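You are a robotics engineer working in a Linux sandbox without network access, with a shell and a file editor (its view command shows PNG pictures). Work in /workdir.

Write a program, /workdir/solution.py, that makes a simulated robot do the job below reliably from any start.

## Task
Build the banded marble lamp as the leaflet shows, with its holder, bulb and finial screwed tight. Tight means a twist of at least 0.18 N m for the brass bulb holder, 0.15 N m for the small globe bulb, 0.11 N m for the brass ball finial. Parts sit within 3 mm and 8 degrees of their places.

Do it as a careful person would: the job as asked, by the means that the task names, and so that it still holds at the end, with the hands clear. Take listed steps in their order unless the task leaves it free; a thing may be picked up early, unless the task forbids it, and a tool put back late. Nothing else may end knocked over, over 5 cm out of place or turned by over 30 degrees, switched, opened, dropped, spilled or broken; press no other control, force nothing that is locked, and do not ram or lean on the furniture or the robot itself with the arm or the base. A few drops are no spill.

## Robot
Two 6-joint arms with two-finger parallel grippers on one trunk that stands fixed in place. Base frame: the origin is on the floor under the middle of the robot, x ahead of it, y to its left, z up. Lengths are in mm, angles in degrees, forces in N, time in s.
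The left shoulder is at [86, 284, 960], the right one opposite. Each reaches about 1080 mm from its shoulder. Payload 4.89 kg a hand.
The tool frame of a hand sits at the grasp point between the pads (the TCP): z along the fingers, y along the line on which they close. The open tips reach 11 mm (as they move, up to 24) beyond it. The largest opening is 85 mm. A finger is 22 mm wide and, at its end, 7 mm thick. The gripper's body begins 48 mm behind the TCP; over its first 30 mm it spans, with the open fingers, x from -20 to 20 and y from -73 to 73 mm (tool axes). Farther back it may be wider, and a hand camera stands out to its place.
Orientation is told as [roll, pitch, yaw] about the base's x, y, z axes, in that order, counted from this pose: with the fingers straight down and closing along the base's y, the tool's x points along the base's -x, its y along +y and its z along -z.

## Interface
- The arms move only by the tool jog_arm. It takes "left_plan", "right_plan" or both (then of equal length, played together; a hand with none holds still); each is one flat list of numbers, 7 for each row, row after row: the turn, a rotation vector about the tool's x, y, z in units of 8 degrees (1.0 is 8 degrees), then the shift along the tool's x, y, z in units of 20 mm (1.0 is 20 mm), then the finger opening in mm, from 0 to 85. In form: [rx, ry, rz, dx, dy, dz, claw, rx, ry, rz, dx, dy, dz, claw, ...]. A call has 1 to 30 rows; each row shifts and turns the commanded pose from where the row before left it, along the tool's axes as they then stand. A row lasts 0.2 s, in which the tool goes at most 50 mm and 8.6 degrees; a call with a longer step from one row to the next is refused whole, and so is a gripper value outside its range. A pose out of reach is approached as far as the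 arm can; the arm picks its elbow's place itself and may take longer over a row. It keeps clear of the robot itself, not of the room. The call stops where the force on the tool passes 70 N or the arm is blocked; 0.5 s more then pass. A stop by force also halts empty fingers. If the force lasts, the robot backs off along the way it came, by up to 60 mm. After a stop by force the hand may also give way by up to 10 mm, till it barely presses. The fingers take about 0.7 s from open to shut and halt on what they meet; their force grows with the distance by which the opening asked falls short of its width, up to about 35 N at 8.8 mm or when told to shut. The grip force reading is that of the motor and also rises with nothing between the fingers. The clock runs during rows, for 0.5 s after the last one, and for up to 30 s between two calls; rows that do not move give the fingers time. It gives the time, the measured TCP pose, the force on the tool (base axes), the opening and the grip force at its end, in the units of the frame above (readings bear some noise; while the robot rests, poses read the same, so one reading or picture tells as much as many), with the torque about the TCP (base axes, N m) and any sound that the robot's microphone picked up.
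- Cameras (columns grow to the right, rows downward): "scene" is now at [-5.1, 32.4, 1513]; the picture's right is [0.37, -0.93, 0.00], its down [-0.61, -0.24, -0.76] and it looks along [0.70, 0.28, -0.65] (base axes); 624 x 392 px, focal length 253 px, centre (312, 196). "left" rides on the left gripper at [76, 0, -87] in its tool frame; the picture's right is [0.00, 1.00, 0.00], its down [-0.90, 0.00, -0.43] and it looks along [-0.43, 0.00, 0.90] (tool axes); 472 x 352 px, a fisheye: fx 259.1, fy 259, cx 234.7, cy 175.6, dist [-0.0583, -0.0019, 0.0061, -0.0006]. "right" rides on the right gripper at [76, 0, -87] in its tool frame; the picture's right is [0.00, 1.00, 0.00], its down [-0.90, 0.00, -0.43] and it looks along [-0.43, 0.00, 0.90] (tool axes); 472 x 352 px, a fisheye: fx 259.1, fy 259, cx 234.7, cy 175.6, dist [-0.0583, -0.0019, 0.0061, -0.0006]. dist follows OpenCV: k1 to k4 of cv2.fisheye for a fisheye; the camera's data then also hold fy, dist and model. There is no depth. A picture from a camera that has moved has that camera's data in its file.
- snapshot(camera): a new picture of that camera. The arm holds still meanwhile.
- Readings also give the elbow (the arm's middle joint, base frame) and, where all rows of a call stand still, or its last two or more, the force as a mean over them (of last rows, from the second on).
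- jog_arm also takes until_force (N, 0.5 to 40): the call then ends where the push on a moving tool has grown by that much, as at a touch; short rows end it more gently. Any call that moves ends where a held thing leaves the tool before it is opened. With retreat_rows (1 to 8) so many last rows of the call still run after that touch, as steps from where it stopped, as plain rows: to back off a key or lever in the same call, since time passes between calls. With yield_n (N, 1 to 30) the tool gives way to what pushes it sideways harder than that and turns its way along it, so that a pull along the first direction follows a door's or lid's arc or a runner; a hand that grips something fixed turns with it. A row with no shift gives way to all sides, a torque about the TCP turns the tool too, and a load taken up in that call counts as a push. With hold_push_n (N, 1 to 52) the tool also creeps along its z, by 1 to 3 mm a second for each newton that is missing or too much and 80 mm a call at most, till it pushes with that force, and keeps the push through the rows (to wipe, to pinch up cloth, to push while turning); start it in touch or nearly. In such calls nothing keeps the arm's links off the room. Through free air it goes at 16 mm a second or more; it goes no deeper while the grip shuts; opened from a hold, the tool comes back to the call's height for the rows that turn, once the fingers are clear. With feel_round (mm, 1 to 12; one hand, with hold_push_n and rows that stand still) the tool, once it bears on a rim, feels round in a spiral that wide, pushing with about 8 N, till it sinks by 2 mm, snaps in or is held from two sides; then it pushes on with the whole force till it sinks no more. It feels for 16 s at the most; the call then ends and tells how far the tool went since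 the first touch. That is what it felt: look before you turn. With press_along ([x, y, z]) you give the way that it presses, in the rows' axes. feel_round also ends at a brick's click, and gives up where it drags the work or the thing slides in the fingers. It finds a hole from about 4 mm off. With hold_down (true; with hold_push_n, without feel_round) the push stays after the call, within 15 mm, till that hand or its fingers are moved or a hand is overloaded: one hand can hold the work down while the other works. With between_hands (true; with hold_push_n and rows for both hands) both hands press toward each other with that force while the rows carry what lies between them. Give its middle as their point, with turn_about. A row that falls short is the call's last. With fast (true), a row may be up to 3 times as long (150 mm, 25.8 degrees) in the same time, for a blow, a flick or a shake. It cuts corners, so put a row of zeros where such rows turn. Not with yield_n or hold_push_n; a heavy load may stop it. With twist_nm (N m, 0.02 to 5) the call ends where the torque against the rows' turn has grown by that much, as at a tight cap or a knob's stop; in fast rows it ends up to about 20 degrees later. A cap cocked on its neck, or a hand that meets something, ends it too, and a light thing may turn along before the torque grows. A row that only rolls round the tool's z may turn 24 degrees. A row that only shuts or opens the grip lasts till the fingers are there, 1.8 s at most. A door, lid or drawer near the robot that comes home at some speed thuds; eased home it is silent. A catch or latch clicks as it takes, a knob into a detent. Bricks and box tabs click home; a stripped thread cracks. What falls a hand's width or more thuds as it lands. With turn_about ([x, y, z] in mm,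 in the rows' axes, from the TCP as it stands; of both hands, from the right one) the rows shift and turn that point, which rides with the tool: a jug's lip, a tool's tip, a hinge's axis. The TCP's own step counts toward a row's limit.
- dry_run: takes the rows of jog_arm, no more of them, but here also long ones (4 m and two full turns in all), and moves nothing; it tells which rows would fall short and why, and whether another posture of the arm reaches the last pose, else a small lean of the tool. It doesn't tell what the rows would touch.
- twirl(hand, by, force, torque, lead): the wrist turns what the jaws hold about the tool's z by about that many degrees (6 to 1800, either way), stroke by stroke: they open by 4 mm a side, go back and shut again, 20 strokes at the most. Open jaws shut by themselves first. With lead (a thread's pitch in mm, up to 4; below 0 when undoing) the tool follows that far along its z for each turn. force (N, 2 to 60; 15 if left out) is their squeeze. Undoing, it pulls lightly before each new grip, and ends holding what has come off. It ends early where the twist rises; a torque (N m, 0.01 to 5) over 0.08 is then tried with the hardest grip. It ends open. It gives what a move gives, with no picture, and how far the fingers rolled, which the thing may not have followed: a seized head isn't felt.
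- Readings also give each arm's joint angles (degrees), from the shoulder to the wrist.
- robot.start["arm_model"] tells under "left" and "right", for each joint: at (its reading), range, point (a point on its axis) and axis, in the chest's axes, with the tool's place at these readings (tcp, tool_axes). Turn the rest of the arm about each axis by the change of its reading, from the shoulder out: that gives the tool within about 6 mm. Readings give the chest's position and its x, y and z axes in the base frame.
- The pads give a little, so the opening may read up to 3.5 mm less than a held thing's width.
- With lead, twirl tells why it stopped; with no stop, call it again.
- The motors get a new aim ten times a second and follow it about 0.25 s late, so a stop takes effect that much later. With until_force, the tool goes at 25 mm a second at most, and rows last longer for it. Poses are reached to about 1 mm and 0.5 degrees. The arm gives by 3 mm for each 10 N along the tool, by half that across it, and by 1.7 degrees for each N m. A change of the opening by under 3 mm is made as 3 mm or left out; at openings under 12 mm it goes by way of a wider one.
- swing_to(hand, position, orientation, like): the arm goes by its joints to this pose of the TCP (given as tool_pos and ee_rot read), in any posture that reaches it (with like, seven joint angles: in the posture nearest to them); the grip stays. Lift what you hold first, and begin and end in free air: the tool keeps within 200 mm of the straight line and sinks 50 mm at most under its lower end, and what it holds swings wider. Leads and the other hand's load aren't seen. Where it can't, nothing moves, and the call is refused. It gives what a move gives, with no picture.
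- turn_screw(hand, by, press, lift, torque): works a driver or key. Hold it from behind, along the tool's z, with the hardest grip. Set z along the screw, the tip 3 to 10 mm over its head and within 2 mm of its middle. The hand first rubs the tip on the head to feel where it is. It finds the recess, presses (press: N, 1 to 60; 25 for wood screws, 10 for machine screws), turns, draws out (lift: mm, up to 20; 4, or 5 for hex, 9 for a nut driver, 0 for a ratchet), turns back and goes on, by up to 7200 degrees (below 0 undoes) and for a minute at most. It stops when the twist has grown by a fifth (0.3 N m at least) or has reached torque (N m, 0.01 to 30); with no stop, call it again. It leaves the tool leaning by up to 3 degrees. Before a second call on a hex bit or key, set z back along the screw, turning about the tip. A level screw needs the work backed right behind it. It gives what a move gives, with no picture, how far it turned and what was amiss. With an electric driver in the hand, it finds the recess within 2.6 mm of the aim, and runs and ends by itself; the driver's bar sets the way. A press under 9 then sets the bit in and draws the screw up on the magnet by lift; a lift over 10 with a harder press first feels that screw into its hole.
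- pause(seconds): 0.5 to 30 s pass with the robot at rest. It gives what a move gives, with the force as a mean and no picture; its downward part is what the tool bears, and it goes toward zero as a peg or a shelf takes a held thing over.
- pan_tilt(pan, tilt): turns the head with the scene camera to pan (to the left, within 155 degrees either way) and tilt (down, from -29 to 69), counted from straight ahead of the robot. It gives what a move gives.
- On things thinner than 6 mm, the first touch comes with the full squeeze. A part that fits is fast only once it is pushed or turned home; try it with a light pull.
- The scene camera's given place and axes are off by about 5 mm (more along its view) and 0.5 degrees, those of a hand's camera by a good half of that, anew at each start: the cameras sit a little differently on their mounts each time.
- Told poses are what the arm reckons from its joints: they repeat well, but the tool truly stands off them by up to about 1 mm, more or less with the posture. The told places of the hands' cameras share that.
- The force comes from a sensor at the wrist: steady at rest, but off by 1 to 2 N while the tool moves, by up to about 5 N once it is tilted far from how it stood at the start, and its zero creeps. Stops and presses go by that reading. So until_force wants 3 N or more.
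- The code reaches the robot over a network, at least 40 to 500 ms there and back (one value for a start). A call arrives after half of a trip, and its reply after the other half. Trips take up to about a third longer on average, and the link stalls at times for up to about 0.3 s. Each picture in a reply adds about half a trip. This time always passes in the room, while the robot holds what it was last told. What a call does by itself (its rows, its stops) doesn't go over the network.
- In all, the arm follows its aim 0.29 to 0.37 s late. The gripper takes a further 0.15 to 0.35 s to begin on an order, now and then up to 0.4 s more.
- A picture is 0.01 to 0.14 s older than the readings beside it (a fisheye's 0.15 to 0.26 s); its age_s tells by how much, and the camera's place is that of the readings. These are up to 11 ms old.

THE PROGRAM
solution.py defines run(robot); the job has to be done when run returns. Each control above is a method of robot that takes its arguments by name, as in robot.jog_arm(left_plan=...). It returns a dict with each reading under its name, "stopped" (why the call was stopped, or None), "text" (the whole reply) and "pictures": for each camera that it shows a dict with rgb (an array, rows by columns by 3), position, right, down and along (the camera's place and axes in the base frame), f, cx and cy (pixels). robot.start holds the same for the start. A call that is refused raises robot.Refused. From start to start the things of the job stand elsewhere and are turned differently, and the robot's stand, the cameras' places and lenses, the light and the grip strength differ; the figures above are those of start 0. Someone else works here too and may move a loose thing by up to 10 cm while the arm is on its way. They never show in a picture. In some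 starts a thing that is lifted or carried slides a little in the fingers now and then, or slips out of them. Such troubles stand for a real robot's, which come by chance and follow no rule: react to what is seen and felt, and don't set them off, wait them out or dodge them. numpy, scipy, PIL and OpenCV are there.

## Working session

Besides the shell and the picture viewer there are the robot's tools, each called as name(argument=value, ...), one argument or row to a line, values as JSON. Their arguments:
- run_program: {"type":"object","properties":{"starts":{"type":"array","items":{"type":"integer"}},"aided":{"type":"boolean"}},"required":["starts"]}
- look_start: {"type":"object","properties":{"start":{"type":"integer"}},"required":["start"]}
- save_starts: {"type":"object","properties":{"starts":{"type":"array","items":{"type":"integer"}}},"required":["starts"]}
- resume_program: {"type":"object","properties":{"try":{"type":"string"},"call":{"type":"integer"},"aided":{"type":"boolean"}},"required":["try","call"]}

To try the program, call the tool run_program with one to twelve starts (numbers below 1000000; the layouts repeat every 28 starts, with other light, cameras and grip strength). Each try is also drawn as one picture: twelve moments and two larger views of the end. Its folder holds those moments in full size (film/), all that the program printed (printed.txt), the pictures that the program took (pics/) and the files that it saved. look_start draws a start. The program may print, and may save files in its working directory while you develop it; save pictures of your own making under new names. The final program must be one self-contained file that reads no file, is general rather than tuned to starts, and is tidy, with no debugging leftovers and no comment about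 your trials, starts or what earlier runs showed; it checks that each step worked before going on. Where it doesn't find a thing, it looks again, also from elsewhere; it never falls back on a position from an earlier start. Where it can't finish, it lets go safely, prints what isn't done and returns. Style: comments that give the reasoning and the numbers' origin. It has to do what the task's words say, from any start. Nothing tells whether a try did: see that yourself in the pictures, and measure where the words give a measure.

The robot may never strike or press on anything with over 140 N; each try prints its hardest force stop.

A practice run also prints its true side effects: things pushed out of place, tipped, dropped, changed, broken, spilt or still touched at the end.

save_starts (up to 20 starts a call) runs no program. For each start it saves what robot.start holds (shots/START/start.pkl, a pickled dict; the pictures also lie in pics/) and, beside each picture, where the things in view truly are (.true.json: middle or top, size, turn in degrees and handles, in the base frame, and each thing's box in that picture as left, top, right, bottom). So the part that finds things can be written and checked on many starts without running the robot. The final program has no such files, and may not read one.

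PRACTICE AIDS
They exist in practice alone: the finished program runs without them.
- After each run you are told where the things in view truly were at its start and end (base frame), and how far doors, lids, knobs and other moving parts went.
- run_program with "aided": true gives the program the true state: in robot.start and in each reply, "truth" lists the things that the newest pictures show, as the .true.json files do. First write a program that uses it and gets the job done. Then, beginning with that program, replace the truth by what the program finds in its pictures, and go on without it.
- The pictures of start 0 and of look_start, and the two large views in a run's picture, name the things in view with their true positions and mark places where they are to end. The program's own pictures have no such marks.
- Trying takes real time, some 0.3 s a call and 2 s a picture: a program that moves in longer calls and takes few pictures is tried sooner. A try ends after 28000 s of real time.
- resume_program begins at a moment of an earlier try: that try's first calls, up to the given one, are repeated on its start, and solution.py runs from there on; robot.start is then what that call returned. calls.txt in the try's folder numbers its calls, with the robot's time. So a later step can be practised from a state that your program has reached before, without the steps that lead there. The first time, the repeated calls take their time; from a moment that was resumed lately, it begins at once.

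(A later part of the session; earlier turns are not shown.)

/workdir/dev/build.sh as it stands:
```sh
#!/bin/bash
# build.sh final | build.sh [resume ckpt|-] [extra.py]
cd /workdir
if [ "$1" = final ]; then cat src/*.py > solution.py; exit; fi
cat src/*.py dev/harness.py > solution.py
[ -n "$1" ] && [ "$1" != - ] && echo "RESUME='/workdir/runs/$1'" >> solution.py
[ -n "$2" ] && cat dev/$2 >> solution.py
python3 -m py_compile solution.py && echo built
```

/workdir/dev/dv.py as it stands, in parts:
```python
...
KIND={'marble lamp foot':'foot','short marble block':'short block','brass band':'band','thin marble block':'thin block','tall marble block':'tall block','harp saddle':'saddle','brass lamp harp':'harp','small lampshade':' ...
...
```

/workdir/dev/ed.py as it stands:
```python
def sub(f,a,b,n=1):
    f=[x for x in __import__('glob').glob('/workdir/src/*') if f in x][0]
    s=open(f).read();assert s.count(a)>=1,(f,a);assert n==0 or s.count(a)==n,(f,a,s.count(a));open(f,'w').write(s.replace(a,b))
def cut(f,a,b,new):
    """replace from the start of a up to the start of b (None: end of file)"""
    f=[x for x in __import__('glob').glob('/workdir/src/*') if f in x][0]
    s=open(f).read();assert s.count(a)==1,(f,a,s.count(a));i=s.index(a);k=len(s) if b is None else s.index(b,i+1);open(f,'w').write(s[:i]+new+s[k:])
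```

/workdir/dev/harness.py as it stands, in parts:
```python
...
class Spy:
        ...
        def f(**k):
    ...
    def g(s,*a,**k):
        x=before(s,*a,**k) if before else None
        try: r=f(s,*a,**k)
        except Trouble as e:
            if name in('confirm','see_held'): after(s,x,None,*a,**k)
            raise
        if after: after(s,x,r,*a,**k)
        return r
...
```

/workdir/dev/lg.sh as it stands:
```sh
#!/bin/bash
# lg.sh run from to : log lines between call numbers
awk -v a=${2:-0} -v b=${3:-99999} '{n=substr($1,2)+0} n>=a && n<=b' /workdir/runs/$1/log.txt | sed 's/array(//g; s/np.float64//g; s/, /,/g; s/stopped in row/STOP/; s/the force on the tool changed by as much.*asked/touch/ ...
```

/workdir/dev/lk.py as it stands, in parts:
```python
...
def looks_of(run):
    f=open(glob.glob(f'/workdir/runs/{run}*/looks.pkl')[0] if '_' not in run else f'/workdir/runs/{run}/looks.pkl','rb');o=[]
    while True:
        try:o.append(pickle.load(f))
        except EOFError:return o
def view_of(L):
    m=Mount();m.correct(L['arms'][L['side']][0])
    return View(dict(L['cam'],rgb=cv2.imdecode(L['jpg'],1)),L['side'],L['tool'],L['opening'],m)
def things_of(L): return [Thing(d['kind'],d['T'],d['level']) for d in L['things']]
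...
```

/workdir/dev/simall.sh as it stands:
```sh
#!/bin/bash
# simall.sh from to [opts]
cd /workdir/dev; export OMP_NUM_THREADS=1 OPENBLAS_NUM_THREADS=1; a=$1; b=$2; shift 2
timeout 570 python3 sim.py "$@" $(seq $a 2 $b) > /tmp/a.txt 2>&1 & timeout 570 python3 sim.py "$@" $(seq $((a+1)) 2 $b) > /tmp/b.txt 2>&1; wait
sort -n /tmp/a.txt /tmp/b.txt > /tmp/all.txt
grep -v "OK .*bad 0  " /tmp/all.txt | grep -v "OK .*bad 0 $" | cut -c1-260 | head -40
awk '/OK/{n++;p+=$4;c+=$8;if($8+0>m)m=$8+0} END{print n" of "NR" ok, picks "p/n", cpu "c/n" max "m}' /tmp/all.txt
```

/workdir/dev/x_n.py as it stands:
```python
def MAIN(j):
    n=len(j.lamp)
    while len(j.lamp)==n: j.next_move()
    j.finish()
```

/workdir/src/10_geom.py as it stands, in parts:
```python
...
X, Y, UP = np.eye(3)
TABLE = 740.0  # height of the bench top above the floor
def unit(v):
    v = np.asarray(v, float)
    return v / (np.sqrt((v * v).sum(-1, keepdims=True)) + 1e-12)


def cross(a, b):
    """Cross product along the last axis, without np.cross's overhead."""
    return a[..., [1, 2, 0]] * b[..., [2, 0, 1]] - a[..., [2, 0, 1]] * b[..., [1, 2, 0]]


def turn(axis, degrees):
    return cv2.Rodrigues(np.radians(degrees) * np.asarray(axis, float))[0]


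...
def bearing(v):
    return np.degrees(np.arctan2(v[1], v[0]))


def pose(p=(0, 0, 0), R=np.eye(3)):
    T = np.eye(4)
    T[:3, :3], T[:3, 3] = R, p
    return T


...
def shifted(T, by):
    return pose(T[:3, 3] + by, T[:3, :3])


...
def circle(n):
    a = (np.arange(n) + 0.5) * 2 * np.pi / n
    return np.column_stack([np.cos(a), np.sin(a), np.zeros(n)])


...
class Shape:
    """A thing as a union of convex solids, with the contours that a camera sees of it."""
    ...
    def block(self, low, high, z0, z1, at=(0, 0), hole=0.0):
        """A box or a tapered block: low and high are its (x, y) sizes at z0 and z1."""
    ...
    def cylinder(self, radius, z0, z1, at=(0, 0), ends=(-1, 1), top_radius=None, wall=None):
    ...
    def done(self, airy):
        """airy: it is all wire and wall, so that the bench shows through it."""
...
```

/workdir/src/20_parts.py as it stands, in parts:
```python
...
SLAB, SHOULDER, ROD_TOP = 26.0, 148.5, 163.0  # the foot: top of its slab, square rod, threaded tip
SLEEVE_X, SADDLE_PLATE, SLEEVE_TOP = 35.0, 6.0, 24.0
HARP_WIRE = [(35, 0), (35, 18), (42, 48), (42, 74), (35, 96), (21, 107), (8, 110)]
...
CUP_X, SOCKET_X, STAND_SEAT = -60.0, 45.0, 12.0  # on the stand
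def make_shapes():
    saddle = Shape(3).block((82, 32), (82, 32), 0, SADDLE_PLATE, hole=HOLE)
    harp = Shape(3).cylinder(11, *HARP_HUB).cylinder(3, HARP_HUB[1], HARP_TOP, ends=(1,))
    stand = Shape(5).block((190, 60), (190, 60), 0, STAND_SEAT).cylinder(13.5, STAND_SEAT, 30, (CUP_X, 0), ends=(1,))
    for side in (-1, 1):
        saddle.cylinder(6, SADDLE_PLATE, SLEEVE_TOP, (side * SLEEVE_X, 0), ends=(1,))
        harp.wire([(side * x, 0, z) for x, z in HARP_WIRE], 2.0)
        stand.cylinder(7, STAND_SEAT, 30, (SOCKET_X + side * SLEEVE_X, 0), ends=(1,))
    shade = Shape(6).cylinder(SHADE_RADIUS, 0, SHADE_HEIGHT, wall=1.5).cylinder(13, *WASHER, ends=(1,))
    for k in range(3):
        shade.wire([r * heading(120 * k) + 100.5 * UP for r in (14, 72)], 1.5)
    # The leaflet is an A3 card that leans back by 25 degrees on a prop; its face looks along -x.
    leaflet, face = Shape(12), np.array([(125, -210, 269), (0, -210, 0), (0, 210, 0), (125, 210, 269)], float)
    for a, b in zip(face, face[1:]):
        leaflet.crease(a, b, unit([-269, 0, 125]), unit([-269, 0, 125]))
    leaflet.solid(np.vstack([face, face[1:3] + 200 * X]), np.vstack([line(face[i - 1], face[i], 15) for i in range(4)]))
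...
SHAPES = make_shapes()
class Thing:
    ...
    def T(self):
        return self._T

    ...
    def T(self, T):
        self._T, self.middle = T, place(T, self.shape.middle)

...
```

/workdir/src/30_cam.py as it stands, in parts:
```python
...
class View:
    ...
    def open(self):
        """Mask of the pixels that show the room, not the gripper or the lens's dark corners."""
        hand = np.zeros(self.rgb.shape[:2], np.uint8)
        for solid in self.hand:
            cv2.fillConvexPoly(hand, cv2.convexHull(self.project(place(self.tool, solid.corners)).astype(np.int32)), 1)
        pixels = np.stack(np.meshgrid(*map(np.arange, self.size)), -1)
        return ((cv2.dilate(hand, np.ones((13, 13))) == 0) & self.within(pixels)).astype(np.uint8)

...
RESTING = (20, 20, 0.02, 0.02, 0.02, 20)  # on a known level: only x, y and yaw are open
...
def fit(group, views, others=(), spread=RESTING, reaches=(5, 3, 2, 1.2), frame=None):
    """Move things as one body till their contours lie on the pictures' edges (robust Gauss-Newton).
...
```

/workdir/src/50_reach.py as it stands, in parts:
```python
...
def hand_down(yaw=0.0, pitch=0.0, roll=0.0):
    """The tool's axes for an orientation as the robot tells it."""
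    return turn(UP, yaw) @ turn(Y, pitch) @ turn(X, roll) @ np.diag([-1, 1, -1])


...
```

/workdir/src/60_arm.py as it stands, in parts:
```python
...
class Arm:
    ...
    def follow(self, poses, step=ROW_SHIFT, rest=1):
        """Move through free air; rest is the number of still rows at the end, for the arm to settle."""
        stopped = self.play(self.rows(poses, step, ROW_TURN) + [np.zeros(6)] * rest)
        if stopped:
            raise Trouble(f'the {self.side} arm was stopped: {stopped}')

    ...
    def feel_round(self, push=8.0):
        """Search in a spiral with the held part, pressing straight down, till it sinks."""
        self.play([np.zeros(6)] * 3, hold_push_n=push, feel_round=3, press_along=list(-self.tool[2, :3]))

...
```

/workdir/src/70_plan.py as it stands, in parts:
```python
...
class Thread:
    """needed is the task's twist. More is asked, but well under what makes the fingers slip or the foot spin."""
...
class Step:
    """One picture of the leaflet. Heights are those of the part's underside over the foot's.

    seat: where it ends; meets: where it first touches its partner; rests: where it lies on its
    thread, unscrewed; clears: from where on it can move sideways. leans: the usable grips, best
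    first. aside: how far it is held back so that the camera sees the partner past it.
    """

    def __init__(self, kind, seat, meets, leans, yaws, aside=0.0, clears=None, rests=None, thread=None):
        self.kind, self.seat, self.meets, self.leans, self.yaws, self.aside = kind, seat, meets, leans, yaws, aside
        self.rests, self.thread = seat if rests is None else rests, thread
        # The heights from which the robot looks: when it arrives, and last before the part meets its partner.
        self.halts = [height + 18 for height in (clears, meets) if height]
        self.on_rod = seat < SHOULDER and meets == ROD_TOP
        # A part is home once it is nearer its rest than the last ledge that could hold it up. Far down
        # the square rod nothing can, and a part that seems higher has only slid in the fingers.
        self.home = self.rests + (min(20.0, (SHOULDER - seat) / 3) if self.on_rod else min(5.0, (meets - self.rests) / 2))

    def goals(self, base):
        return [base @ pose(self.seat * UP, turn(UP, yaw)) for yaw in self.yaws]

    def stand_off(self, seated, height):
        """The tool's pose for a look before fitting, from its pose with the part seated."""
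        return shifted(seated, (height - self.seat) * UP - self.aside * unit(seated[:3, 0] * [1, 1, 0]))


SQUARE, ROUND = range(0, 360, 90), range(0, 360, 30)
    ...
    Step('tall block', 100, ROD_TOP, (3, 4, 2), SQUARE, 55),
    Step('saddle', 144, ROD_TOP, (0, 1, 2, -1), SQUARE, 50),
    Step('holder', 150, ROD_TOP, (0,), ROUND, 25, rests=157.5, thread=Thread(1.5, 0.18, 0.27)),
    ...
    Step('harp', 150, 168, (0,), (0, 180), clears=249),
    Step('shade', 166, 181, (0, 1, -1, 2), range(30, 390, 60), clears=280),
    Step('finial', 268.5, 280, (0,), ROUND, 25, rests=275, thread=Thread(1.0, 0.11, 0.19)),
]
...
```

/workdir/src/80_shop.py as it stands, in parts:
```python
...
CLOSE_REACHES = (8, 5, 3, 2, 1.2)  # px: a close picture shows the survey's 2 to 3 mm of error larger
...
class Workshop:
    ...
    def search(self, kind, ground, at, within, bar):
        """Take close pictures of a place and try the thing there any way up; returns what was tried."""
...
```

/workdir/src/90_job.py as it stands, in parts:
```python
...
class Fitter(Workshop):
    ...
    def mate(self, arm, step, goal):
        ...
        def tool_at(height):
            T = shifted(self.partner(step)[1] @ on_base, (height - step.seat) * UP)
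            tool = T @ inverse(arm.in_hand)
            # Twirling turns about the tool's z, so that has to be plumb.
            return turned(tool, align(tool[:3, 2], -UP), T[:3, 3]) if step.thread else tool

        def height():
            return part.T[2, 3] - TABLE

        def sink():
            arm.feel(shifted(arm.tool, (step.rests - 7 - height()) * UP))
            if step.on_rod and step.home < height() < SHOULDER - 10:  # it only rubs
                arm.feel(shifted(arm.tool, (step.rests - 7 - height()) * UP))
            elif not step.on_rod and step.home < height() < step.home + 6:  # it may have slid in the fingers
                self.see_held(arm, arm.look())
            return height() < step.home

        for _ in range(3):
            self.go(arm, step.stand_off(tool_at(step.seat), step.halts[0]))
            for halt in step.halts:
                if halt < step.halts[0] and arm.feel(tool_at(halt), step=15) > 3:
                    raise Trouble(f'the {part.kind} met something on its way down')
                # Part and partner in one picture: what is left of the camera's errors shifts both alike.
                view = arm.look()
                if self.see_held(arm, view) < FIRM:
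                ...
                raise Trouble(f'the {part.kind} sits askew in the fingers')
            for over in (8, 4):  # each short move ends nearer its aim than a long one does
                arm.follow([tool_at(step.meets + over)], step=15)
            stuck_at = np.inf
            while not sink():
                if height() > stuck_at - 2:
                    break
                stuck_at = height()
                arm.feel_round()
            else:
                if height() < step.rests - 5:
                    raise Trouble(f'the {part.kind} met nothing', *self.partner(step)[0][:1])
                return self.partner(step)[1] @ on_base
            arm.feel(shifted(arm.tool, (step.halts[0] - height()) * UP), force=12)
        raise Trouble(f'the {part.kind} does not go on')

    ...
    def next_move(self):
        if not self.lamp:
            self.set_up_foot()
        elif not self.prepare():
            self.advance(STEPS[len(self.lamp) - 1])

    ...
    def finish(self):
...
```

```bash
cd /workdir/dev; ./lg.sh 023_start28 211 300 200 | head -70
```

```text
[211 0s] CKPT 8  cpu 1
[211 0s] PICK finial left lean 5 w 27 [838.7 190.7 752.2]
[212 557s]     jog_a l 20  [844.3,180.7,821.7] [0.1,-18.7,121.6] F [0.2,0.1,-0.1] T [-0.02,0.04,0.0] w 41.0  
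[213 557s]     look
[213 557s]   confirm finial 1 moved [ 0.5 -0.6  0. ] [0.  0.  1.5] sup 0.57 err [0.6 0.4 0.2] tilt 83/83 yaw 0.2 
[214 560s]     jog_a l 8 {'until_force': 5.0} [846.3,181.1,786.3] [0.2,-18.7,123.2] F [0.1,0.1,0.1] T [-0.03,0.02,-0.02] w 41.0  
[215 562s]     jog_a l 4 {'until_force': 5.0} [845.1,180.9,767.6] [0.2,-18.7,123.2] F [0.0,0.3,-0.3] T [-0.04,0.03,-0.01] w 41.0  
[216 563s]     jog_a l 3  [845.5,180.7,768.4] [-0.2,-18.5,123.3] F [0.0,-0.2,0.1] T [-0.01,0.03,-0.02] w 26.1  
[217 565s]     jog_a l 5 {'until_force': 9} [845.1,180.9,789.7] [-0.2,-18.5,123.3] F [-0.1,0.0,-1.3] T [0.0,0.02,-0.05] w 26.1  
[218 567s]     jog_a l 4  [845.6,180.0,822.8] [-0.2,-18.5,123.3] F [0.3,0.3,-1.6] T [-0.01,0.09,-0.03] w 26.1  
[218 567s] PUT [830. 210. 740.] [0. 0. 1.]
[219 572s]     jog_a l 24  [828.9,224.6,827.5] [0.6,64.1,95.1] F [0.6,-2.2,-0.8] T [0.24,0.02,0.08] w 26.1  
[220 572s]     look
[220 572s]   held moved [ 0.2 -0.9 -1.3] [ 0. -0.  0.] sup 0.69 0.72 err [ 0.2 -0.3 -0.6] tilt 0/0 yaw 0.6
[221 575s]     jog_a l 3 {'until_force': 5.0} [828.8,224.4,784.0] [-0.3,64.4,94.7] F [0.7,-1.5,0.1] T [0.29,0.05,0.08] w 26.1  
[222 577s]     jog_a l 7 {'until_force': 5.0} [828.9,225.1,773.6] [-0.3,64.5,94.7] F [0.4,-2.3,1.4] T [0.27,0.03,0.13] w 26.1 STOP 5 (left hand): touch
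[223 579s]     jog_a l 3  [828.9,225.1,773.6] [-0.3,64.4,94.7] F [0.5,-1.8,0.3] T [0.24,0.02,0.12] w 40.6  
[224 581s]     jog_a l 6  [828.8,225.2,828.6] [-0.3,64.4,94.7] F [0.5,-2.0,-0.4] T [0.17,0.02,0.09] w 40.6  
[225 581s]     look
[225 581s]   confirm finial 1 moved [ 0.4  0.8 -0. ] [-0.   0.  -6.5] sup 0.58 err [ 0.4 -0.2 -0.1] tilt 0/0 yaw -5.7 
[225 581s] CKPT 8  cpu 3
[226 587s]     jog_a l 24  [770.0,358.9,822.8] [0.0,-0.1,90.0] F [0.2,-0.2,0.0] T [0.04,0.04,0.03] w 40.6  
[227 589s]     jog_a l 3  [770.0,358.9,822.9] [0.0,-0.1,90.0] F [0.3,-0.4,0.1] T [0.06,0.04,0.03] w 84.6  
[228 589s]     look
[229 595s]     jog_a l 27  [769.5,356.5,822.9] [0.0,0.1,-90.2] F [0.0,-0.3,-0.3] T [0.05,0.0,0.01] w 84.6  
[230 595s]     look
[230 595s]   confirm saddle 1 moved [-0.  -0.  -1.1] [0.1 0.  0. ] sup 0.75 err [ 0.1 -0.1 -0.9] tilt 0/0 yaw 0.2 
[230 595s] PICK saddle left lean 0 w 12 [770.1 357.9 751.1]
[231 600s]     jog_a l 16  [770.8,322.3,826.4] [0.2,0.4,0.0] F [0.1,0.4,-0.4] T [-0.06,0.02,0.01] w 26.5  
[232 600s]     look
[232 600s]   confirm saddle 1 moved [ 0.3 -0.3  0.1] [-0.3 -0.5 -0.2] sup 0.64 err [ 0.3 -0.3 -0.8] tilt 0/0 yaw 0.1 
[233 603s]     jog_a l 8 {'until_force': 5.0} [770.9,323.3,790.9] [-0.3,0.3,0.0] F [0.5,0.0,0.1] T [0.0,0.06,0.03] w 26.5  
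[234 604s]     jog_a l 4 {'until_force': 5.0} [769.7,323.1,771.3] [-0.2,-0.1,0.5] F [-0.2,-0.2,0.0] T [0.04,-0.04,0.02] w 26.5  
[235 606s]     jog_a l 3  [769.7,323.1,771.3] [-0.1,-0.2,0.5] F [-0.3,-0.2,0.0] T [0.08,-0.06,0.02] w 12.1  
[236 608s]     jog_a l 5 {'until_force': 9} [769.6,323.0,793.1] [-0.3,-0.2,0.5] F [0.1,-0.6,-2.2] T [0.05,0.02,0.0] w 12.1  
[237 610s]     jog_a l 4  [769.9,322.4,826.2] [-0.3,-0.1,0.5] F [-0.1,-0.1,-2.0] T [-0.02,0.0,0.0] w 12.1  
[237 610s] MATE saddle
[238 615s]     jog_a l 22  [671.3,9.1,950.7] [0.1,0.1,-89.3] F [0.2,0.6,-1.6] T [-0.07,0.09,0.01] w 12.1  
[239 615s]     look
[239 615s]   held moved [-0.3 -0.9 -1.2] [ 0.4  0.4 -0.7] sup 0.6 0.7 err [ 1.  -1.  -2.4] tilt 1/0 yaw -0.0
[239 615s]   confirm foot 8 moved [-0.2  0.8 -0. ] [ 0.  -0.   0.2] sup 0.74 err [0.2 0.6 0.5] tilt 0/0 yaw 0.1 err [ 0.2  0.6 -0. ] tilt 0/0 yaw 0.1
[240 617s]     jog_a l 5  [672.7,60.0,954.5] [0.6,0.0,-88.2] F [0.2,-0.5,-1.5] T [0.07,0.06,0.01] w 12.1  
[241 618s]     jog_a l 2  [672.6,59.7,943.8] [0.6,-0.5,-88.2] F [0.2,-0.2,-0.8] T [0.02,0.07,0.03] w 12.1  
[242 620s]     jog_a l 2  [672.2,60.7,939.7] [0.0,-0.5,-88.2] F [0.1,-0.3,-1.3] T [0.05,0.05,0.02] w 12.1  
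[243 622s]     jog_a l 6 {'until_force': 5.0} [673.0,60.0,919.5] [0.0,-0.5,-88.2] F [0.3,-0.2,-2.2] T [0.03,0.02,0.0] w 12.1 STOP 6 (left hand): touch
[243 622s] FEELROUND saddle 146.4
[244 631s]     jog_a l 3 {'hold_push_n': 8.0,'feel_round': 3,'press_along': [0.01,-0.0,1.0]} [666.2,62.2,914.6] [0.9,-0.8,-87.3] F [0.2,1.1,-0.7] T [0.16,0.15,0.17] w 11.7 STOP 3 (left hand): it sank 
[245 632s]     jog_a l 2 {'until_force': 5.0} [666.0,61.9,914.6] [1.1,-0.8,-87.3] F [0.1,-0.3,0.7] T [0.13,0.08,0.07] w 11.7 STOP 2 (left hand): touch
[245 632s]   reached 142.1 of 144
[246 634s]     jog_a l 3  [666.2,61.2,914.5] [1.0,-1.1,-87.5] F [0.2,0.0,-0.6] T [0.01,0.05,0.01] w 26.1  
[247 636s]     jog_a l 6  [665.3,62.2,969.2] [1.0,-1.1,-87.5] F [0.2,0.1,-0.7] T [-0.01,0.03,0.0] w 26.1  
[248 636s]     look
[248 636s] TROUBLE the foot is not seen where it was
[248 636s]   confirm foot 9 moved [0. 0. 0.] [0. 0. 0.] sup 0.17 err [7.2 6.6 0.5] tilt 0/0 yaw 7.1 err [ 7.2  6.6 -0. ] tilt 0/0 yaw 12.1
[248 636s] Traceback (most recent call last):
```

```bash
cd /workdir/dev; for r in ../runs/020_start* ../runs/022_start*; do awk -v r=$(basename $r) '/MATE saddle/{on=1;printf "%s ", r} on&&/held moved/{sub(/.*held moved/,"");sub(/sup.*err/,"e");printf "%s |", $0} on&&/confirm foot/{s=$0;sub(/ tilt.*/,"",s);sub(/.*err/,"",s);printf " foot%s",s} on&&/FEELROUND/{printf " FR"} on&&/(reached|TROUBLE)/{print " " $4,$5,$6;on=0}' $r/log.txt; done | sed 's/  */ /g' | cut -c1-200; grep -h FEELROUND ../runs/02[02]_start*/log.txt | cut -d' ' -f4- | sort | tr '\n' ';'
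```

```text
020_start28 [ 0.2 0.1 -0.1] [ 0.1 -0.4 -0.1] e [ 0.5 0.5 -1.7] tilt 1/1 yaw -0.1 | foot [0.5 0. 0.5] 142.5 of 144
020_start30 the saddle has
020_start30 [-0.1 -1. -1.5] [ 0.5 -0.1 -0.1] e [-0.3 -0.6 -1. ] tilt 1/1 yaw 0.1 | foot [0.1 0.4 0.5] 142.8 of 144
020_start31 [-0. -0.5 -1.3] [-0.1 -0. -0.2] e [-0.2 0.5 -1.1] tilt 0/0 yaw 0.5 | foot [ 0.3 -0.4 0.5] 143.0 of 144
020_start32 the saddle has
020_start33 [-0.1 -0.2 -0.5] [ 0.1 -0. -0. ] e [-0.8 -1.9 -2.2] tilt 0/0 yaw 0.3 | foot [-0.2 -1.6 0.5] [ 0. -0.1 -0.3] [-0.4 0. -0.1] e [-0.8 -1.5 -2.7] tilt 0/0 yaw 0.1 | FR 142.0 of 144
020_start35 [ 0. 0.8 -1.6] [ 0.5 0. -0.2] e [-0.1 0.2 -1.5] tilt 0/0 yaw -0.1 | foot [ 0. -0.3 0.5] 142.5 of 144
020_start36 [-0.2 -0.4 -0.6] [-0.5 -0. 0.1] e [ 0.1 -0.9 -1.4] tilt 1/1 yaw -0.5 | foot [-0.1 -0.3 0.5] [ 0. -0.1 0.1] [-0.1 -0.1 -0. ] e [-0.1 -0.8 -1.1] tilt 0/1 yaw -0.1 | FR 142.7 of 144
020_start38 [ 0.2 -0.8 -1.3] [-0.3 -0.1 0. ] e [-0.1 -0.2 -1.3] tilt 0/0 yaw -0.4 | foot [0.5 0.1 0.5] [ 0.1 -0.2 0. ] [-0.3 -0. -0.1] e [-0. -0.1 -1.2] tilt 0/0 yaw 0.1 | FR 142.5 of 144
022_start40 the saddle has
022_start40 [ 0.1 -0. -0.2] [-0.1 -0. 0.1] e [-0.3 -0. -0.8] tilt 0/1 yaw 0.1 | foot [ 0.7 -0.6 0.5] 142.8 of 144
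022_start41 [ 0.6 -0.1 -1.5] [-0. -0.3 0.2] e [-0. 0.3 -1.7] tilt 0/0 yaw 0.5 | foot [ 0.5 -0.3 0.5] 142.5 of 144
022_start42 [ 0. 0.8 -1.5] [-0. -0.1 -0.1] e [-0.5 0.5 -1.7] tilt 0/1 yaw 0.3 | foot [0.1 0.4 0.5] 142.9 of 144
022_start43 [-0.1 -0.5 -0.8] [ 0.3 -0. -0.1] e [-0.4 -0.4 -0.5] tilt 0/0 yaw -0.0 | foot [-0.6 -0.2 0.5] 143.2 of 144
022_start45 [ 0. 0.6 -1.3] [ 0.7 -0. -0.1] e [ 0.5 -0.4 -0.8] tilt 1/0 yaw 0.2 | foot [ 0.9 -0.6 0.5] FR 143.1 of 144
022_start46 [ 0. -1.1 -1.3] [-0. -0. -0.2] e [ 0.1 0.3 -1. ] tilt 0/1 yaw -0.1 | foot [-0.6 0.9 0.5] 142.9 of 144
022_start47 [-0. 0.8 -1.5] [0.4 0. 0.1] e [ 1.2 1.1 -1.3] tilt 0/1 yaw 0.3 | foot [ 0.5 -0.3 0.5] FR 142.7 of 144
022_start48 [0.1 0.1 0. ] [ 0. 0.4 -0.1] e [ 0.1 -0.2 -0.8] tilt 0/0 yaw 0.1 | foot [-0.6 0.2 0.5] 143.0 of 144
022_start50 [-0.1 -0.5 -1.4] [-0.8 0.1 -0. ] e [ 0. -0.1 -1.5] tilt 1/0 yaw -0.2 | foot [ 0.6 -0.5 0.5] 143.0 of 144
022_start51 the saddle has
022_start51 the saddle has
022_start51 the saddle has
022_start51 the saddle has
band 147.4;band 148.1;band 148.5;band 148.5;band 148.6;band 148.8;band 148.9;band 149.2;band 149.4;band 149.5;band 149.7;band 149.9;band 149.9;band 150.0;band 150.3;band 150.6;band 150.7;band 150.8;band 151.6;band 152.4;band 76.5;band 82.2;bulb 185.1;bulb 185.9;bulb 188.1;bulb 189.5;bulb 190.6;bulb 28.3;bulb 28.6;harp 168.3;harp 26.2;harp 26.6;harp 26.9;harp 27.0;harp 29.3;harp 29.5;harp 29.6;harp 29.6;harp 29.9;holder 160.8;holder 160.8;holder 161.0;holder 161.2;holder 161.4;holder 163.4;saddle 146.3;saddle 146.8;saddle 146.9;saddle 147.8;saddle 147.9;short block 106.2;short block 147.8;short block 148.6;short block 148.6;short block 148.6;short block 162.6;short block 162.7;short block 171.3;short block 36.5;short block 39.3;short block 39.5;short block 46.5;short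 block 47.0;short block 52.3;tall block 107.2;tall block 115.6;tall block 116.2;tall block 127.0;tall block 134.7;tall block 139.8;tall block 141.8;tall block 143.8;tall block 147.3;tall block 148.4;tall block 148.4;tall block 148.4;tall block 148.5;tall block 148.8;tall block 149.1;tall block 150.5;tall block 162.7;tall block 162.8;tall block 169.8;tall block 173.7;tall block 175.1;thin block 147.9;thin block 148.1;thin block 148.3;thin block 148.8;thin block 148.8;thin block 148.9;thin block 149.4;thin block 149.4;thin block 149.5;thin block 149.7;thin block 149.9;thin block 155.1;
```

```bash
cd /workdir/dev; cat > t41.py <<'EOF'
"""bias of held part / partner at the last look before mating, in the tool's horizontal axes"""
from dv import *
import re
D=collections.defaultdict(list)
for d in sorted(sum((glob.glob(f'/workdir/runs/{a}_start*') for a in sys.argv[1:]),[])):
    kind=None
    for l in open(d+'/log.txt'):
        m=re.search(r'MATE (\w+)',l)
        if m: kind=m.group(1);h=f=None;fr=0
        if not kind: continue
        m=re.search(r'jog_a (\w) \d+ +\[(.*?)\] \[(.*?)\]',l)
        if m and (h is None): R=hand_down(*np.array(m.group(3).split(','),float)[::-1])
        m=re.search(r'held moved.*?err \[(.*?)\]',l)
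        if m and not fr: h=np.array(m.group(1).split(),float)
        m=re.search(r'confirm (foot|stand).*?err \[(.*?)\]',l)
        if m and not fr: f=np.array(m.group(2).split(),float);g=m.group(1)
        if 'FEELROUND' in l: fr=1
        if 'TROUBLE' in l: kind=None
        if 'reached' in l:
            if h is not None and f is not None and np.linalg.norm(h-f)<6:
                x=unit(R[:,0]*[1,1,0]);y=cross(UP,x);D[kind+g[0]].append([h@x,h@y,h[2],f@x,f@y,(h-f)@x,(h-f)@y,fr])
            kind=None
for k,v in D.items():
    v=np.array(v);print(f'{k:8}',len(v),'held',v[:,:3].mean(0),v[:,:3].std(0),'partner',v[:,3:5].mean(0),'rel',v[:,5:7].mean(0),v[:,5:7].std(0),'FR',v[:,7].mean().round(2))
EOF
python3 t41.py 020 022
```

```text
bulbs    20 held [-0.42  0.22 -0.17] [0.63 1.07 0.61] partner [0.69 0.17] rel [-1.11  0.05] [0.66 0.85] FR 0.05
shortf   20 held [ 0.47  0.02 -0.15] [0.43 0.33 0.69] partner [ 0.22 -0.1 ] rel [0.26 0.12] [0.56 0.52] FR 0.4
bandf    59 held [ 0.34 -0.1   0.46] [0.39 0.4  1.23] partner [ 0.33 -0.01] rel [ 0.02 -0.09] [0.52 0.47] FR 0.37
thinf    38 held [ 0.39 -0.01 -0.05] [0.38 0.37 0.54] partner [0.25 0.05] rel [ 0.14 -0.05] [0.43 0.52] FR 0.29
tallf    17 held [ 0.26  0.06 -0.51] [0.58 0.52 0.42] partner [ 0.1 -0.1] rel [0.16 0.16] [0.55 0.64] FR 0.41
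saddlef  16 held [-0.28  0.13 -1.27] [0.54 0.43 0.51] partner [-0.12  0.14] rel [-0.15 -0.01] [0.63 0.5 ] FR 0.31
holderf  16 held [ 0.66 -0.   -0.02] [0.69 0.61 0.99] partner [ 0.32 -0.13] rel [0.33 0.13] [0.82 0.39] FR 0.38
bulbf    14 held [ 0.03 -0.3  -0.06] [0.45 0.66 0.52] partner [0.13 0.47] rel [-0.09 -0.76] [0.58 1.39] FR 0.36
harpf    1 held [-1.66 -0.72  0.3 ] [0. 0. 0.] partner [ 0.05 -0.09] rel [-1.71 -0.63] [0. 0.] FR 1.0
shadef   1 held [ 0.01  1.22 -0.5 ] [0. 0. 0.] partner [ 0.64 -0.41] rel [-0.64  1.63] [0. 0.] FR 0.0
finialf  1 held [-0.36 -0.35  0.7 ] [0. 0. 0.] partner [-0.43  0.95] rel [ 0.08 -1.3 ] [0. 0.] FR 0.0
harps    23 held [-1.27  0.11 -0.38] [0.62 0.54 0.51] partner [-0.09  0.28] rel [-1.18 -0.17] [0.52 0.36] FR 0.39
```

```bash
cd /workdir/dev; tail -8 ../runs/023_start28/calls.txt | cut -c1-500; for r in 020_start33 020_start36 020_start38 022_start45 022_start47; do grep -B1 -A7 "FEELROUND saddle" ../runs/$r/log.txt | grep "jog_a\|confirm" | sed 's/{.*}//; s/stopped in row. . ([a-z]* hand)//' | cut -c1-150 | sed -n '1,2p;$p'; done
```

```text
241 618.5 s jog_arm
242 619.6 s jog_arm
243 621.5 s jog_arm
244 631.0 s jog_arm
245 632.2 s jog_arm
246 634.2 s jog_arm
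247 636.2 s jog_arm
248 636.3 s snapshot
[223 555s]     jog_a l 3 
[224 556s]     jog_a l 1  [740.8, -2.3, 908.1] [-0.2, -0.2, -90.8] F [-0.7, 3.2, 2.1] T [-0.03, -0.01, -0.02] w 31.9 stopped in row 1 (left hand): the
[227 560s]   confirm foot 9 moved [ 0.2 -0.  -0. ] [ 0.   0.  -0.7] sup 0.66 err [-0.  -0.6  0.5] tilt 0/0 yaw -0.1 err [-0.  -0.6 -0. ] tilt 0/0 yaw 
[226 577s]     jog_a l 3 
[227 578s]     jog_a l 2  [725.6, 12.3, 908.1] [-0.1, 0.3, -91.3] F [-0.2, 0.7, 1.1] T [-0.01, 0.01, 0.03] w 31.9 stopped in row 2 (left hand): the fo
[230 582s]   confirm foot 9 moved [-0.5  0.5 -0. ] [ 0.  -0.  -0.9] sup 0.68 err [-0.6  0.1  0.5] tilt 0/0 yaw 0.2 err [ 0.4  0.1 -0. ] tilt 0/0 yaw -
[167 427s]     jog_a l 3 
[168 429s]     jog_a l 2  [793.9, 316.9, 908.8] [0.5, 0.9, -80.3] F [0.7, 0.4, 1.1] T [0.01, 0.09, 0.01] w 32.0 stopped in row 2 (left hand): the forc
[171 433s]   confirm foot 9 moved [-0.3 -0.1 -0. ] [ 0.  -0.   0.4] sup 0.76 err [ 0.2 -0.   0.5] tilt 0/0 yaw 0.6 err [ 0.1  1.  -0. ] tilt 0/0 yaw -
[402 1104s]     jog_a r 6  [742.5, -0.8, 914.5] [0.1, 0.8, 89.7] F [-0.8, -0.2, 0.6] T [0.01, -0.04, 0.01] w 32.0 stopped in row 6 (right hand): the f
[403 1112s]     jog_a r 3 
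[407 1118s]   confirm foot 9 moved [-0.4 -0.4 -0. ] [-0. -0. -0.] sup 0.74 err [-0.5 -1.   0.5] tilt 0/0 yaw -0.5 err [ 0.4  0.  -0. ] tilt 0/0 yaw -0
[398 1200s]     jog_a l 7  [740.2, -0.0, 913.4] [0.0, 0.3, 90.2] F [0.0, -0.2, -1.4] T [0.03, 0.13, 0.01] w 31.9 stopped in row 7 (left hand): the for
[399 1218s]     jog_a l 3 
[403 1223s]   confirm foot 9 moved [-0.9 -0.1 -0. ] [-0.  -0.  -0.4] sup 0.78 err [-0.4  0.6  0.5] tilt 0/0 yaw -0.1 err [ 0.6 -0.4 -0. ] tilt 0/0 yaw
```

```bash
cd /workdir/dev; cat > t42.py <<'EOF'
"""saddle model scan"""
from lk import *
import dv
C=[]
for d in sorted(glob.glob('/workdir/runs/02[02]_start*')):
    for L in looks_of(d.split('/')[-1]):
        s=[t for t in things_of(L) if t.kind=='saddle'];tr=[t for t in L['truth'] if KIND.get(t['name'])=='saddle']
        if s and tr and tr[0]['tilt']<1 and np.linalg.norm(s[0].middle-tr[0]['centre'])<4 and np.linalg.norm(L['tool'][:3,3]-s[0].middle)<90 and abs(tr[0]['centre'][2]-752)<1:
            C.append((view_of(L),s[0],np.array(tr[0]['centre'])))
print(len(C));C=C[:24]
def shape(l=82,w=32,t=6,r=6,top=24,x=35,z0=0):
    s=Shape(3).block((l,w),(l,w),z0,t,hole=13)
    for side in(-1,1):s.cylinder(r,t,top,(side*x,0),ends=(1,))
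    return s.done(False)
def ev(**k):
    SHAPES['saddle']=shape(**k);z=[];sc=[];s0=[]
    for v,s,c in C:
        t=Thing('saddle',pose(np.r_[s.T[:2,3],TABLE],turn(UP,bearing(s.T[:3,0]))));s0.append(fit([t],[v],[],RESTING,CLOSE_REACHES) or 0)
        sc.append(fit([t],[v],[],(3,3,3,.3,.3,1.5),CLOSE_REACHES[1:]) or 0);z.append(t.T[2,3]-TABLE)
    print(k,f'level {np.mean(s0):.3f} free {np.mean(sc):.3f} z {np.mean(z):.2f} +- {np.std(z):.2f}',flush=True)
ev()
for k in (dict(l=81),dict(w=31),dict(l=81,w=31),dict(t=5),dict(top=23),dict(top=25),dict(r=5.5),dict(x=34.5),dict(l=81,w=31.4,x=34.6),dict(t=5.3,top=23.3)):ev(**k)
EOF
export OMP_NUM_THREADS=1 OPENBLAS_NUM_THREADS=1; python3 t42.py
```

```text
39
{} level 0.794 free 0.812 z -0.99 +- 0.52
{'l': 81} level 0.799 free 0.804 z -0.39 +- 0.71
{'w': 31} level 0.741 free 0.741 z 0.05 +- 0.84
{'l': 81, 'w': 31} level 0.746 free 0.757 z 1.77 +- 0.54
{'t': 5} level 0.796 free 0.799 z -0.00 +- 0.51
{'top': 23} level 0.803 free 0.813 z -0.62 +- 0.51
{'top': 25} level 0.782 free 0.800 z -0.91 +- 0.61
{'r': 5.5} level 0.789 free 0.797 z -0.60 +- 0.52
{'x': 34.5} level 0.813 free 0.824 z -0.79 +- 0.50
{'l': 81, 'w': 31.4, 'x': 34.6} level 0.795 free 0.803 z 1.12 +- 0.60
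{'t': 5.3, 'top': 23.3} level 0.807 free 0.811 z -0.35 +- 0.47
```

```bash
cd /workdir/dev; sed -i 's/^for k in (dict.*/for k in (dict(l=81.5,w=31.8),dict(l=81.5,top=23.5,t=5.6),dict(l=81.4,top=23.5,x=34.7),dict(l=81.4,top=23.5,x=34.7,t=5.6),dict(l=81.4,top=23.5,r=5.8,t=5.6)):ev(**k)/; s/^ev()$//' t42.py; export OMP_NUM_THREADS=1 OPENBLAS_NUM_THREADS=1; python3 t42.py
```

```text
39
{'l': 81.5, 'w': 31.8} level 0.800 free 0.804 z -0.06 +- 0.60
{'l': 81.5, 'top': 23.5, 't': 5.6} level 0.806 free 0.809 z -0.19 +- 0.56
{'l': 81.4, 'top': 23.5, 'x': 34.7} level 0.814 free 0.819 z -0.21 +- 0.54
{'l': 81.4, 'top': 23.5, 'x': 34.7, 't': 5.6} level 0.815 free 0.819 z -0.09 +- 0.57
{'l': 81.4, 'top': 23.5, 'r': 5.8, 't': 5.6} level 0.805 free 0.806 z 0.06 +- 0.54
```

```bash
cd /workdir/dev; cat > /tmp/e.py <<'EOF'
import sys;sys.path.insert(0,'/workdir/dev')
from ed import *
sub('20_parts','35.0, 6.0, 24.0','34.7, 6.0, 23.5')
sub('20_parts','block((82, 32), (82, 32), 0, SADDLE_PLATE','block((81.4, 32), (81.4, 32), 0, SADDLE_PLATE')
sub('20_parts','(SOCKET_X + side * SLEEVE_X, 0)','(SOCKET_X + side * HARP_WIRE[0][0], 0)')
sub('70_plan','''    first. aside: how far it is held back so that the camera sees the partner past it.
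''','''    first. aside: how far it is held back so that the camera sees the partner past it. taps: where
    rubbing would drag the partner along, the hole is searched for by taps this far round the aim.
''')
sub('70_plan','clears=None, rests=None, thread=None):','clears=None, rests=None, thread=None, taps=None):')
sub('70_plan','self.rests, self.thread = seat if rests is None else rests, thread','self.rests, self.thread, self.taps = seat if rests is None else rests, thread, taps')
sub('70_plan','(0, 1, 2, -1), SQUARE, 50),','(0, 1, 2, -1), SQUARE, 50, taps=1.0),')
sub('70_plan','range(30, 390, 60), clears=280),','range(30, 390, 60), clears=280, taps=2.0),')
sub('70_plan','thread=Thread(1.0, 0.11, 0.19)),','thread=Thread(1.0, 0.11, 0.19), taps=2.0),')
sub('90_job','''            return height() < step.home

''','''            return height() < step.home

        def tap_round():
            for way in circle(5)[[0, 2, 4, 1, 3]]:
                arm.follow([shifted(arm.tool, 4 * UP), shifted(tool_at(height() + 4), step.taps * way)], step=15)
                if sink():
                    return

''')
sub('90_job','''                arm.feel_round()
''','''                tap_round() if step.taps else arm.feel_round()
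''')
EOF
python3 /tmp/e.py; sed -i 's/    while len(j.lamp)==n: j.next_move()/    while len(j.lamp)==n: j.next_move()/' x_n.py; cat > x_t2.py <<'EOF'
_sh=Workshop.see_held
def _biased(s,arm,view):
    r=_sh(s,arm,view)
    if arm.held.kind=='saddle': arm.in_hand=pose((0.9,0.9,0))@arm.in_hand
    return r
Workshop.see_held=_biased
def MAIN(j):
    n=len(j.lamp)
    while len(j.lamp)==n: j.next_move()
    j.finish()
EOF
./build.sh 020_start28/ck211.pkl x_t2.py
```

```text
built
```

resume_program(
  try="020_start28",
  call=211,
  aided=true,
)

```text
start 28: the program ran to its end; ended at 632 s after 36 calls; force stops 0; side effects: none; picture: runs/024_start28/film.png
truly, at the start (base frame, mm): marble lamp foot middle [953.0, 3.0, 821.0], turned -90.0 degrees; short marble block middle [904.0, 267.0, 756.0], turned -154.0 degrees; brass band middle [657.0, 520.0, 761.0], turned -91.0 degrees; thin marble block middle [823.0, 638.0, 746.0], turned -10.0 degrees; brass band middle [656.0, 445.0, 761.0], turned -91.0 degrees; thin marble block middle [742.0, 193.0, 746.0], turned 26.0 degrees; brass band middle [655.0, 370.0, 761.0], turned -91.0 degrees; tall marble block middle [912.0, 435.0, 762.0], turned 153.0 degrees; harp saddle middle [770.0, 358.0, 752.0], turned 90.0 degrees; brass lamp harp middle [680.0, -182.0, 817.0], turned -85.0 degrees; small lampshade middle [853.0, -196.0, 794.0], turned 110.0 degrees; brass bulb holder middle [671.0, 26.0, 755.0], turned 39.0 degrees; small globe bulb middle [799.0, -14.0, 759.0], turned -83.0 degrees; brass ball finial middle [839.0, 190.0, 752.0], turned 123.0 degrees; oak parts stand middle [675.0, -137.0, 755.0], turned -85.0 degrees; oak peg board middle [655.0, 395.0, 751.0], turned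 -91.0 degrees
truly, at the end (base frame, mm): marble lamp foot middle [707.0, 59.0, 821.0], turned -89.0 degrees; short marble block middle [707.0, 59.0, 782.0], turned -179.0 degrees; brass band middle [708.0, 59.0, 801.0], turned 1.0 degrees; thin marble block middle [708.0, 59.0, 828.0], turned -179.0 degrees; brass band middle [708.0, 59.0, 819.0], turned 91.0 degrees; thin marble block middle [708.0, 59.0, 810.0], turned -179.0 degrees; brass band middle [707.0, 59.0, 837.0], turned 91.0 degrees; tall marble block middle [707.0, 59.0, 862.0], turned 91.0 degrees; harp saddle middle [707.0, 59.0, 896.0], turned 2.0 degrees; brass lamp harp middle [680.0, -182.0, 817.0], turned -85.0 degrees; small lampshade middle [853.0, -196.0, 794.0], turned 110.0 degrees; brass bulb holder middle [730.0, -351.0, 760.0], turned 151.0 degrees; small globe bulb middle [669.0, -77.0, 788.0], turned 160.0 degrees; brass ball finial middle [829.0, 210.0, 760.0], turned 94.0 degrees; oak peg board middle [655.0, 395.0, 751.0], turned -91.0 degrees
not fitted: holder, bulb, harp, shade, finial
lamp 9 632s cpu 5
```

```bash
cd /workdir/dev; ./lg.sh 024_start28 237 300 180 | head -30
```

```text
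[237 610s]     jog_a l 4  [771.3,322.8,827.8] [-0.6,1.0,0.1] F [-0.3,0.0,-2.3] T [-0.04,-0.05,-0.01] w 12.1  
[237 610s] MATE saddle
[238 615s]     jog_a l 22  [672.3,8.0,954.0] [0.2,-0.1,-89.3] F [0.2,0.3,-1.9] T [-0.03,0.09,0.01] w 12.1  
[239 615s]     look
[239 615s]   held moved [-0.3 -0.5 -1. ] [ 0.3  0.3 -0.3] sup 0.65 0.73 err [ 0.8 -0.3 -1.3] tilt 0/1 yaw -0.6
[239 615s]   confirm foot 8 moved [-0.2  0.7 -0. ] [ 0.  -0.   0.2] sup 0.73 err [0.3 0.5 0.5] tilt 0/0 yaw 0.0 err [ 0.3  0.5 -0. ] tilt 0/0 yaw 0.0
[240 618s]     jog_a l 5  [671.7,58.2,955.2] [0.2,-0.2,-88.7] F [-0.1,-0.9,-1.4] T [0.14,0.02,0.02] w 12.1  
[241 619s]     jog_a l 2  [671.6,57.2,945.7] [0.2,-0.2,-88.8] F [0.5,0.0,-1.1] T [0.02,0.11,0.02] w 12.1  
[242 620s]     jog_a l 2  [672.7,58.1,940.3] [0.6,-0.6,-88.3] F [-0.1,-0.4,-1.5] T [0.05,0.03,0.01] w 12.1  
[243 622s]     jog_a l 6 {'until_force': 5.0} [672.7,57.6,916.9] [0.5,-0.4,-88.4] F [0.1,0.1,1.5] T [0.0,0.0,0.02] w 12.1 STOP 6 (left hand): touch
[243 622s]   reached 143.1 of 144
[244 624s]     jog_a l 3  [671.8,57.6,916.9] [0.5,-0.4,-88.4] F [0.1,-0.3,0.0] T [0.05,0.02,0.02] w 26.5  
[245 626s]     jog_a l 6  [671.6,58.3,972.2] [0.5,-0.4,-88.4] F [-0.2,-0.3,-0.7] T [0.04,-0.03,-0.01] w 26.5  
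[246 626s]     look
[246 626s]   confirm foot 9 moved [-0.   0.3 -0. ] [ 0.  -0.  -0.1] sup 0.66 err [0.2 0.8 0.5] tilt 0/0 yaw -0.1 err [ 0.2  0.7 -0.3] tilt 0/0 yaw -0.6
[246 626s]   ONLAMP saddle saddle 143.9 0.67 9 err [ 0.1  0.8 -0.4] tilt 0/0 yaw -0.7
[246 626s] CKPT 9  cpu 5
[247 632s]     jog_a l 20  [500.9,500.5,1099.9] [0.2,-0.1,-0.1] F [0.3,-0.7,-0.3] T [0.12,0.04,0.01] w 26.5  
```

```bash
cd /workdir/dev; sed -i 's/pose((0.9,0.9,0))/pose((-0.9,-1.2,0))/' x_t2.py; ./build.sh 020_start28/ck211.pkl x_t2.py
```

```text
built
```

resume_program(
  try="020_start28",
  call=211,
  aided=true,
)

```text
start 28: the program ran to its end; ended at 638 s after 41 calls; force stops 0; side effects: none; picture: runs/025_start28/film.png
truly, at the start (base frame, mm): marble lamp foot middle [953.0, 3.0, 821.0], turned -90.0 degrees; short marble block middle [904.0, 267.0, 756.0], turned -154.0 degrees; brass band middle [657.0, 520.0, 761.0], turned -91.0 degrees; thin marble block middle [823.0, 638.0, 746.0], turned -10.0 degrees; brass band middle [656.0, 445.0, 761.0], turned -91.0 degrees; thin marble block middle [742.0, 193.0, 746.0], turned 26.0 degrees; brass band middle [655.0, 370.0, 761.0], turned -91.0 degrees; tall marble block middle [912.0, 435.0, 762.0], turned 153.0 degrees; harp saddle middle [770.0, 358.0, 752.0], turned 90.0 degrees; brass lamp harp middle [680.0, -182.0, 817.0], turned -85.0 degrees; small lampshade middle [853.0, -196.0, 794.0], turned 110.0 degrees; brass bulb holder middle [671.0, 26.0, 755.0], turned 39.0 degrees; small globe bulb middle [799.0, -14.0, 759.0], turned -83.0 degrees; brass ball finial middle [839.0, 190.0, 752.0], turned 123.0 degrees; oak parts stand middle [675.0, -137.0, 755.0], turned -85.0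 degrees; oak peg board middle [655.0, 395.0, 751.0], turned -91.0 degrees
truly, at the end (base frame, mm): marble lamp foot middle [707.0, 59.0, 821.0], turned -89.0 degrees; short marble block middle [707.0, 59.0, 782.0], turned -179.0 degrees; brass band middle [708.0, 59.0, 801.0], turned 1.0 degrees; thin marble block middle [708.0, 59.0, 828.0], turned -179.0 degrees; brass band middle [708.0, 59.0, 819.0], turned 91.0 degrees; thin marble block middle [708.0, 59.0, 810.0], turned -179.0 degrees; brass band middle [707.0, 59.0, 837.0], turned 91.0 degrees; tall marble block middle [707.0, 59.0, 862.0], turned 91.0 degrees; harp saddle middle [707.0, 60.0, 896.0], turned 1.0 degrees; brass lamp harp middle [680.0, -182.0, 817.0], turned -85.0 degrees; small lampshade middle [853.0, -196.0, 794.0], turned 110.0 degrees; brass bulb holder middle [730.0, -351.0, 760.0], turned 151.0 degrees; small globe bulb middle [669.0, -77.0, 788.0], turned 160.0 degrees; brass ball finial middle [830.0, 211.0, 760.0], turned 96.0 degrees; oak peg board middle [655.0, 395.0, 751.0], turned -91.0 degrees
not fitted: holder, bulb, harp, shade, finial
lamp 9 638s cpu 5
```

```bash
cd /workdir/dev; ./lg.sh 025_start28 239 300 170 | head -40
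```

```text
[239 615s]     look
[239 615s]   held moved [-0.3 -0.7 -0.5] [ 0.8  0.3 -0.2] sup 0.62 0.75 err [ 0.3 -0.1 -1.2] tilt 1/0 yaw -0.2
[239 615s]   confirm foot 8 moved [-0.1  0.3 -0. ] [ 0.  -0.   0.2] sup 0.72 err [0.3 0.1 0.5] tilt 0/0 yaw 0.1 err [ 0.3  0.1 -0. ] tilt 0/0 yaw 0.1
[240 617s]     jog_a l 5  [674.3,60.4,954.1] [0.5,-0.5,-89.0] F [0.3,-0.6,-1.5] T [0.09,0.06,0.01] w 12.1  
[241 618s]     jog_a l 2  [674.2,59.9,943.3] [0.4,-0.9,-88.7] F [0.1,-0.2,-0.8] T [0.04,0.06,0.02] w 12.1  
[242 620s]     jog_a l 2  [674.2,59.7,939.1] [0.2,-0.5,-88.7] F [0.1,-0.3,-1.1] T [0.04,0.06,0.02] w 12.1  
[243 622s]     jog_a l 6 {'until_force': 5.0} [673.9,59.8,920.8] [0.3,-0.5,-88.7] F [-0.4,-0.4,0.2] T [0.02,0.04,0.02] w 12.1 STOP 6 (left hand): touch
[244 623s]     jog_a l 3  [674.8,60.2,925.1] [0.2,-0.9,-88.7] F [-0.5,-0.1,-2.1] T [-0.01,0.01,0.0] w 12.1  
[245 624s]     jog_a l 4 {'until_force': 5.0} [674.7,60.4,921.4] [0.2,-0.9,-88.7] F [-0.9,-0.3,-0.2] T [0.03,-0.02,0.01] w 12.1 STOP 3 (left hand): touch
[246 626s]     jog_a l 3  [672.6,60.1,925.7] [0.2,-0.9,-88.7] F [0.0,-0.3,-1.7] T [0.06,0.03,0.0] w 12.1  
[247 627s]     jog_a l 4 {'until_force': 5.0} [672.9,59.8,915.9] [0.2,-1.0,-88.7] F [0.2,-1.0,-1.3] T [0.01,0.05,0.0] w 12.1 STOP 4 (left hand): touch
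[248 628s]     jog_a l 2 {'until_force': 5.0} [672.9,59.8,915.8] [0.3,-1.0,-88.7] F [-0.1,-0.7,1.0] T [0.0,0.02,0.0] w 12.1 STOP 2 (left hand): touch
[248 628s]   reached 143.2 of 144
[249 630s]     jog_a l 3  [672.9,59.8,915.8] [0.2,-0.9,-88.7] F [0.2,0.0,0.0] T [0.0,0.04,0.03] w 26.5  
[250 632s]     jog_a l 6  [672.3,60.9,970.7] [0.3,-0.9,-88.7] F [-0.2,-0.2,-1.0] T [0.02,-0.02,0.0] w 26.5  
[251 632s]     look
[251 632s]   confirm foot 9 moved [-0.2  0.8 -0. ] [ 0.  -0.  -0.2] sup 0.62 err [0.1 0.9 0.5] tilt 0/0 yaw -0.1 err [ 0.  -0.1 -0.3] tilt 0/0 yaw -0.1
[251 632s]   ONLAMP saddle saddle 143.9 0.63 9 err [-0.2  0.2 -0.3] tilt 0/0 yaw -0.4
[251 632s] CKPT 9  cpu 5
[252 638s]     jog_a l 20  [499.7,499.2,1101.2] [0.2,0.0,0.1] F [0.2,-0.6,-0.5] T [0.1,0.02,0.01] w 26.5  
```

```bash
cd /workdir/dev; df -h /workdir | tail -1; ./simall.sh 0 27; ./build.sh; cp -r ../src /tmp/src_v4
```

```text
/dev/vda        252G  4.0G   78G   5% /
3 OK   picks 19 sim 1048s cpu 27s bad 0 {'the left arm finds no free way': 1} 
28 of 28 ok, picks 18.1071, cpu 29.2143 max 45
built
```

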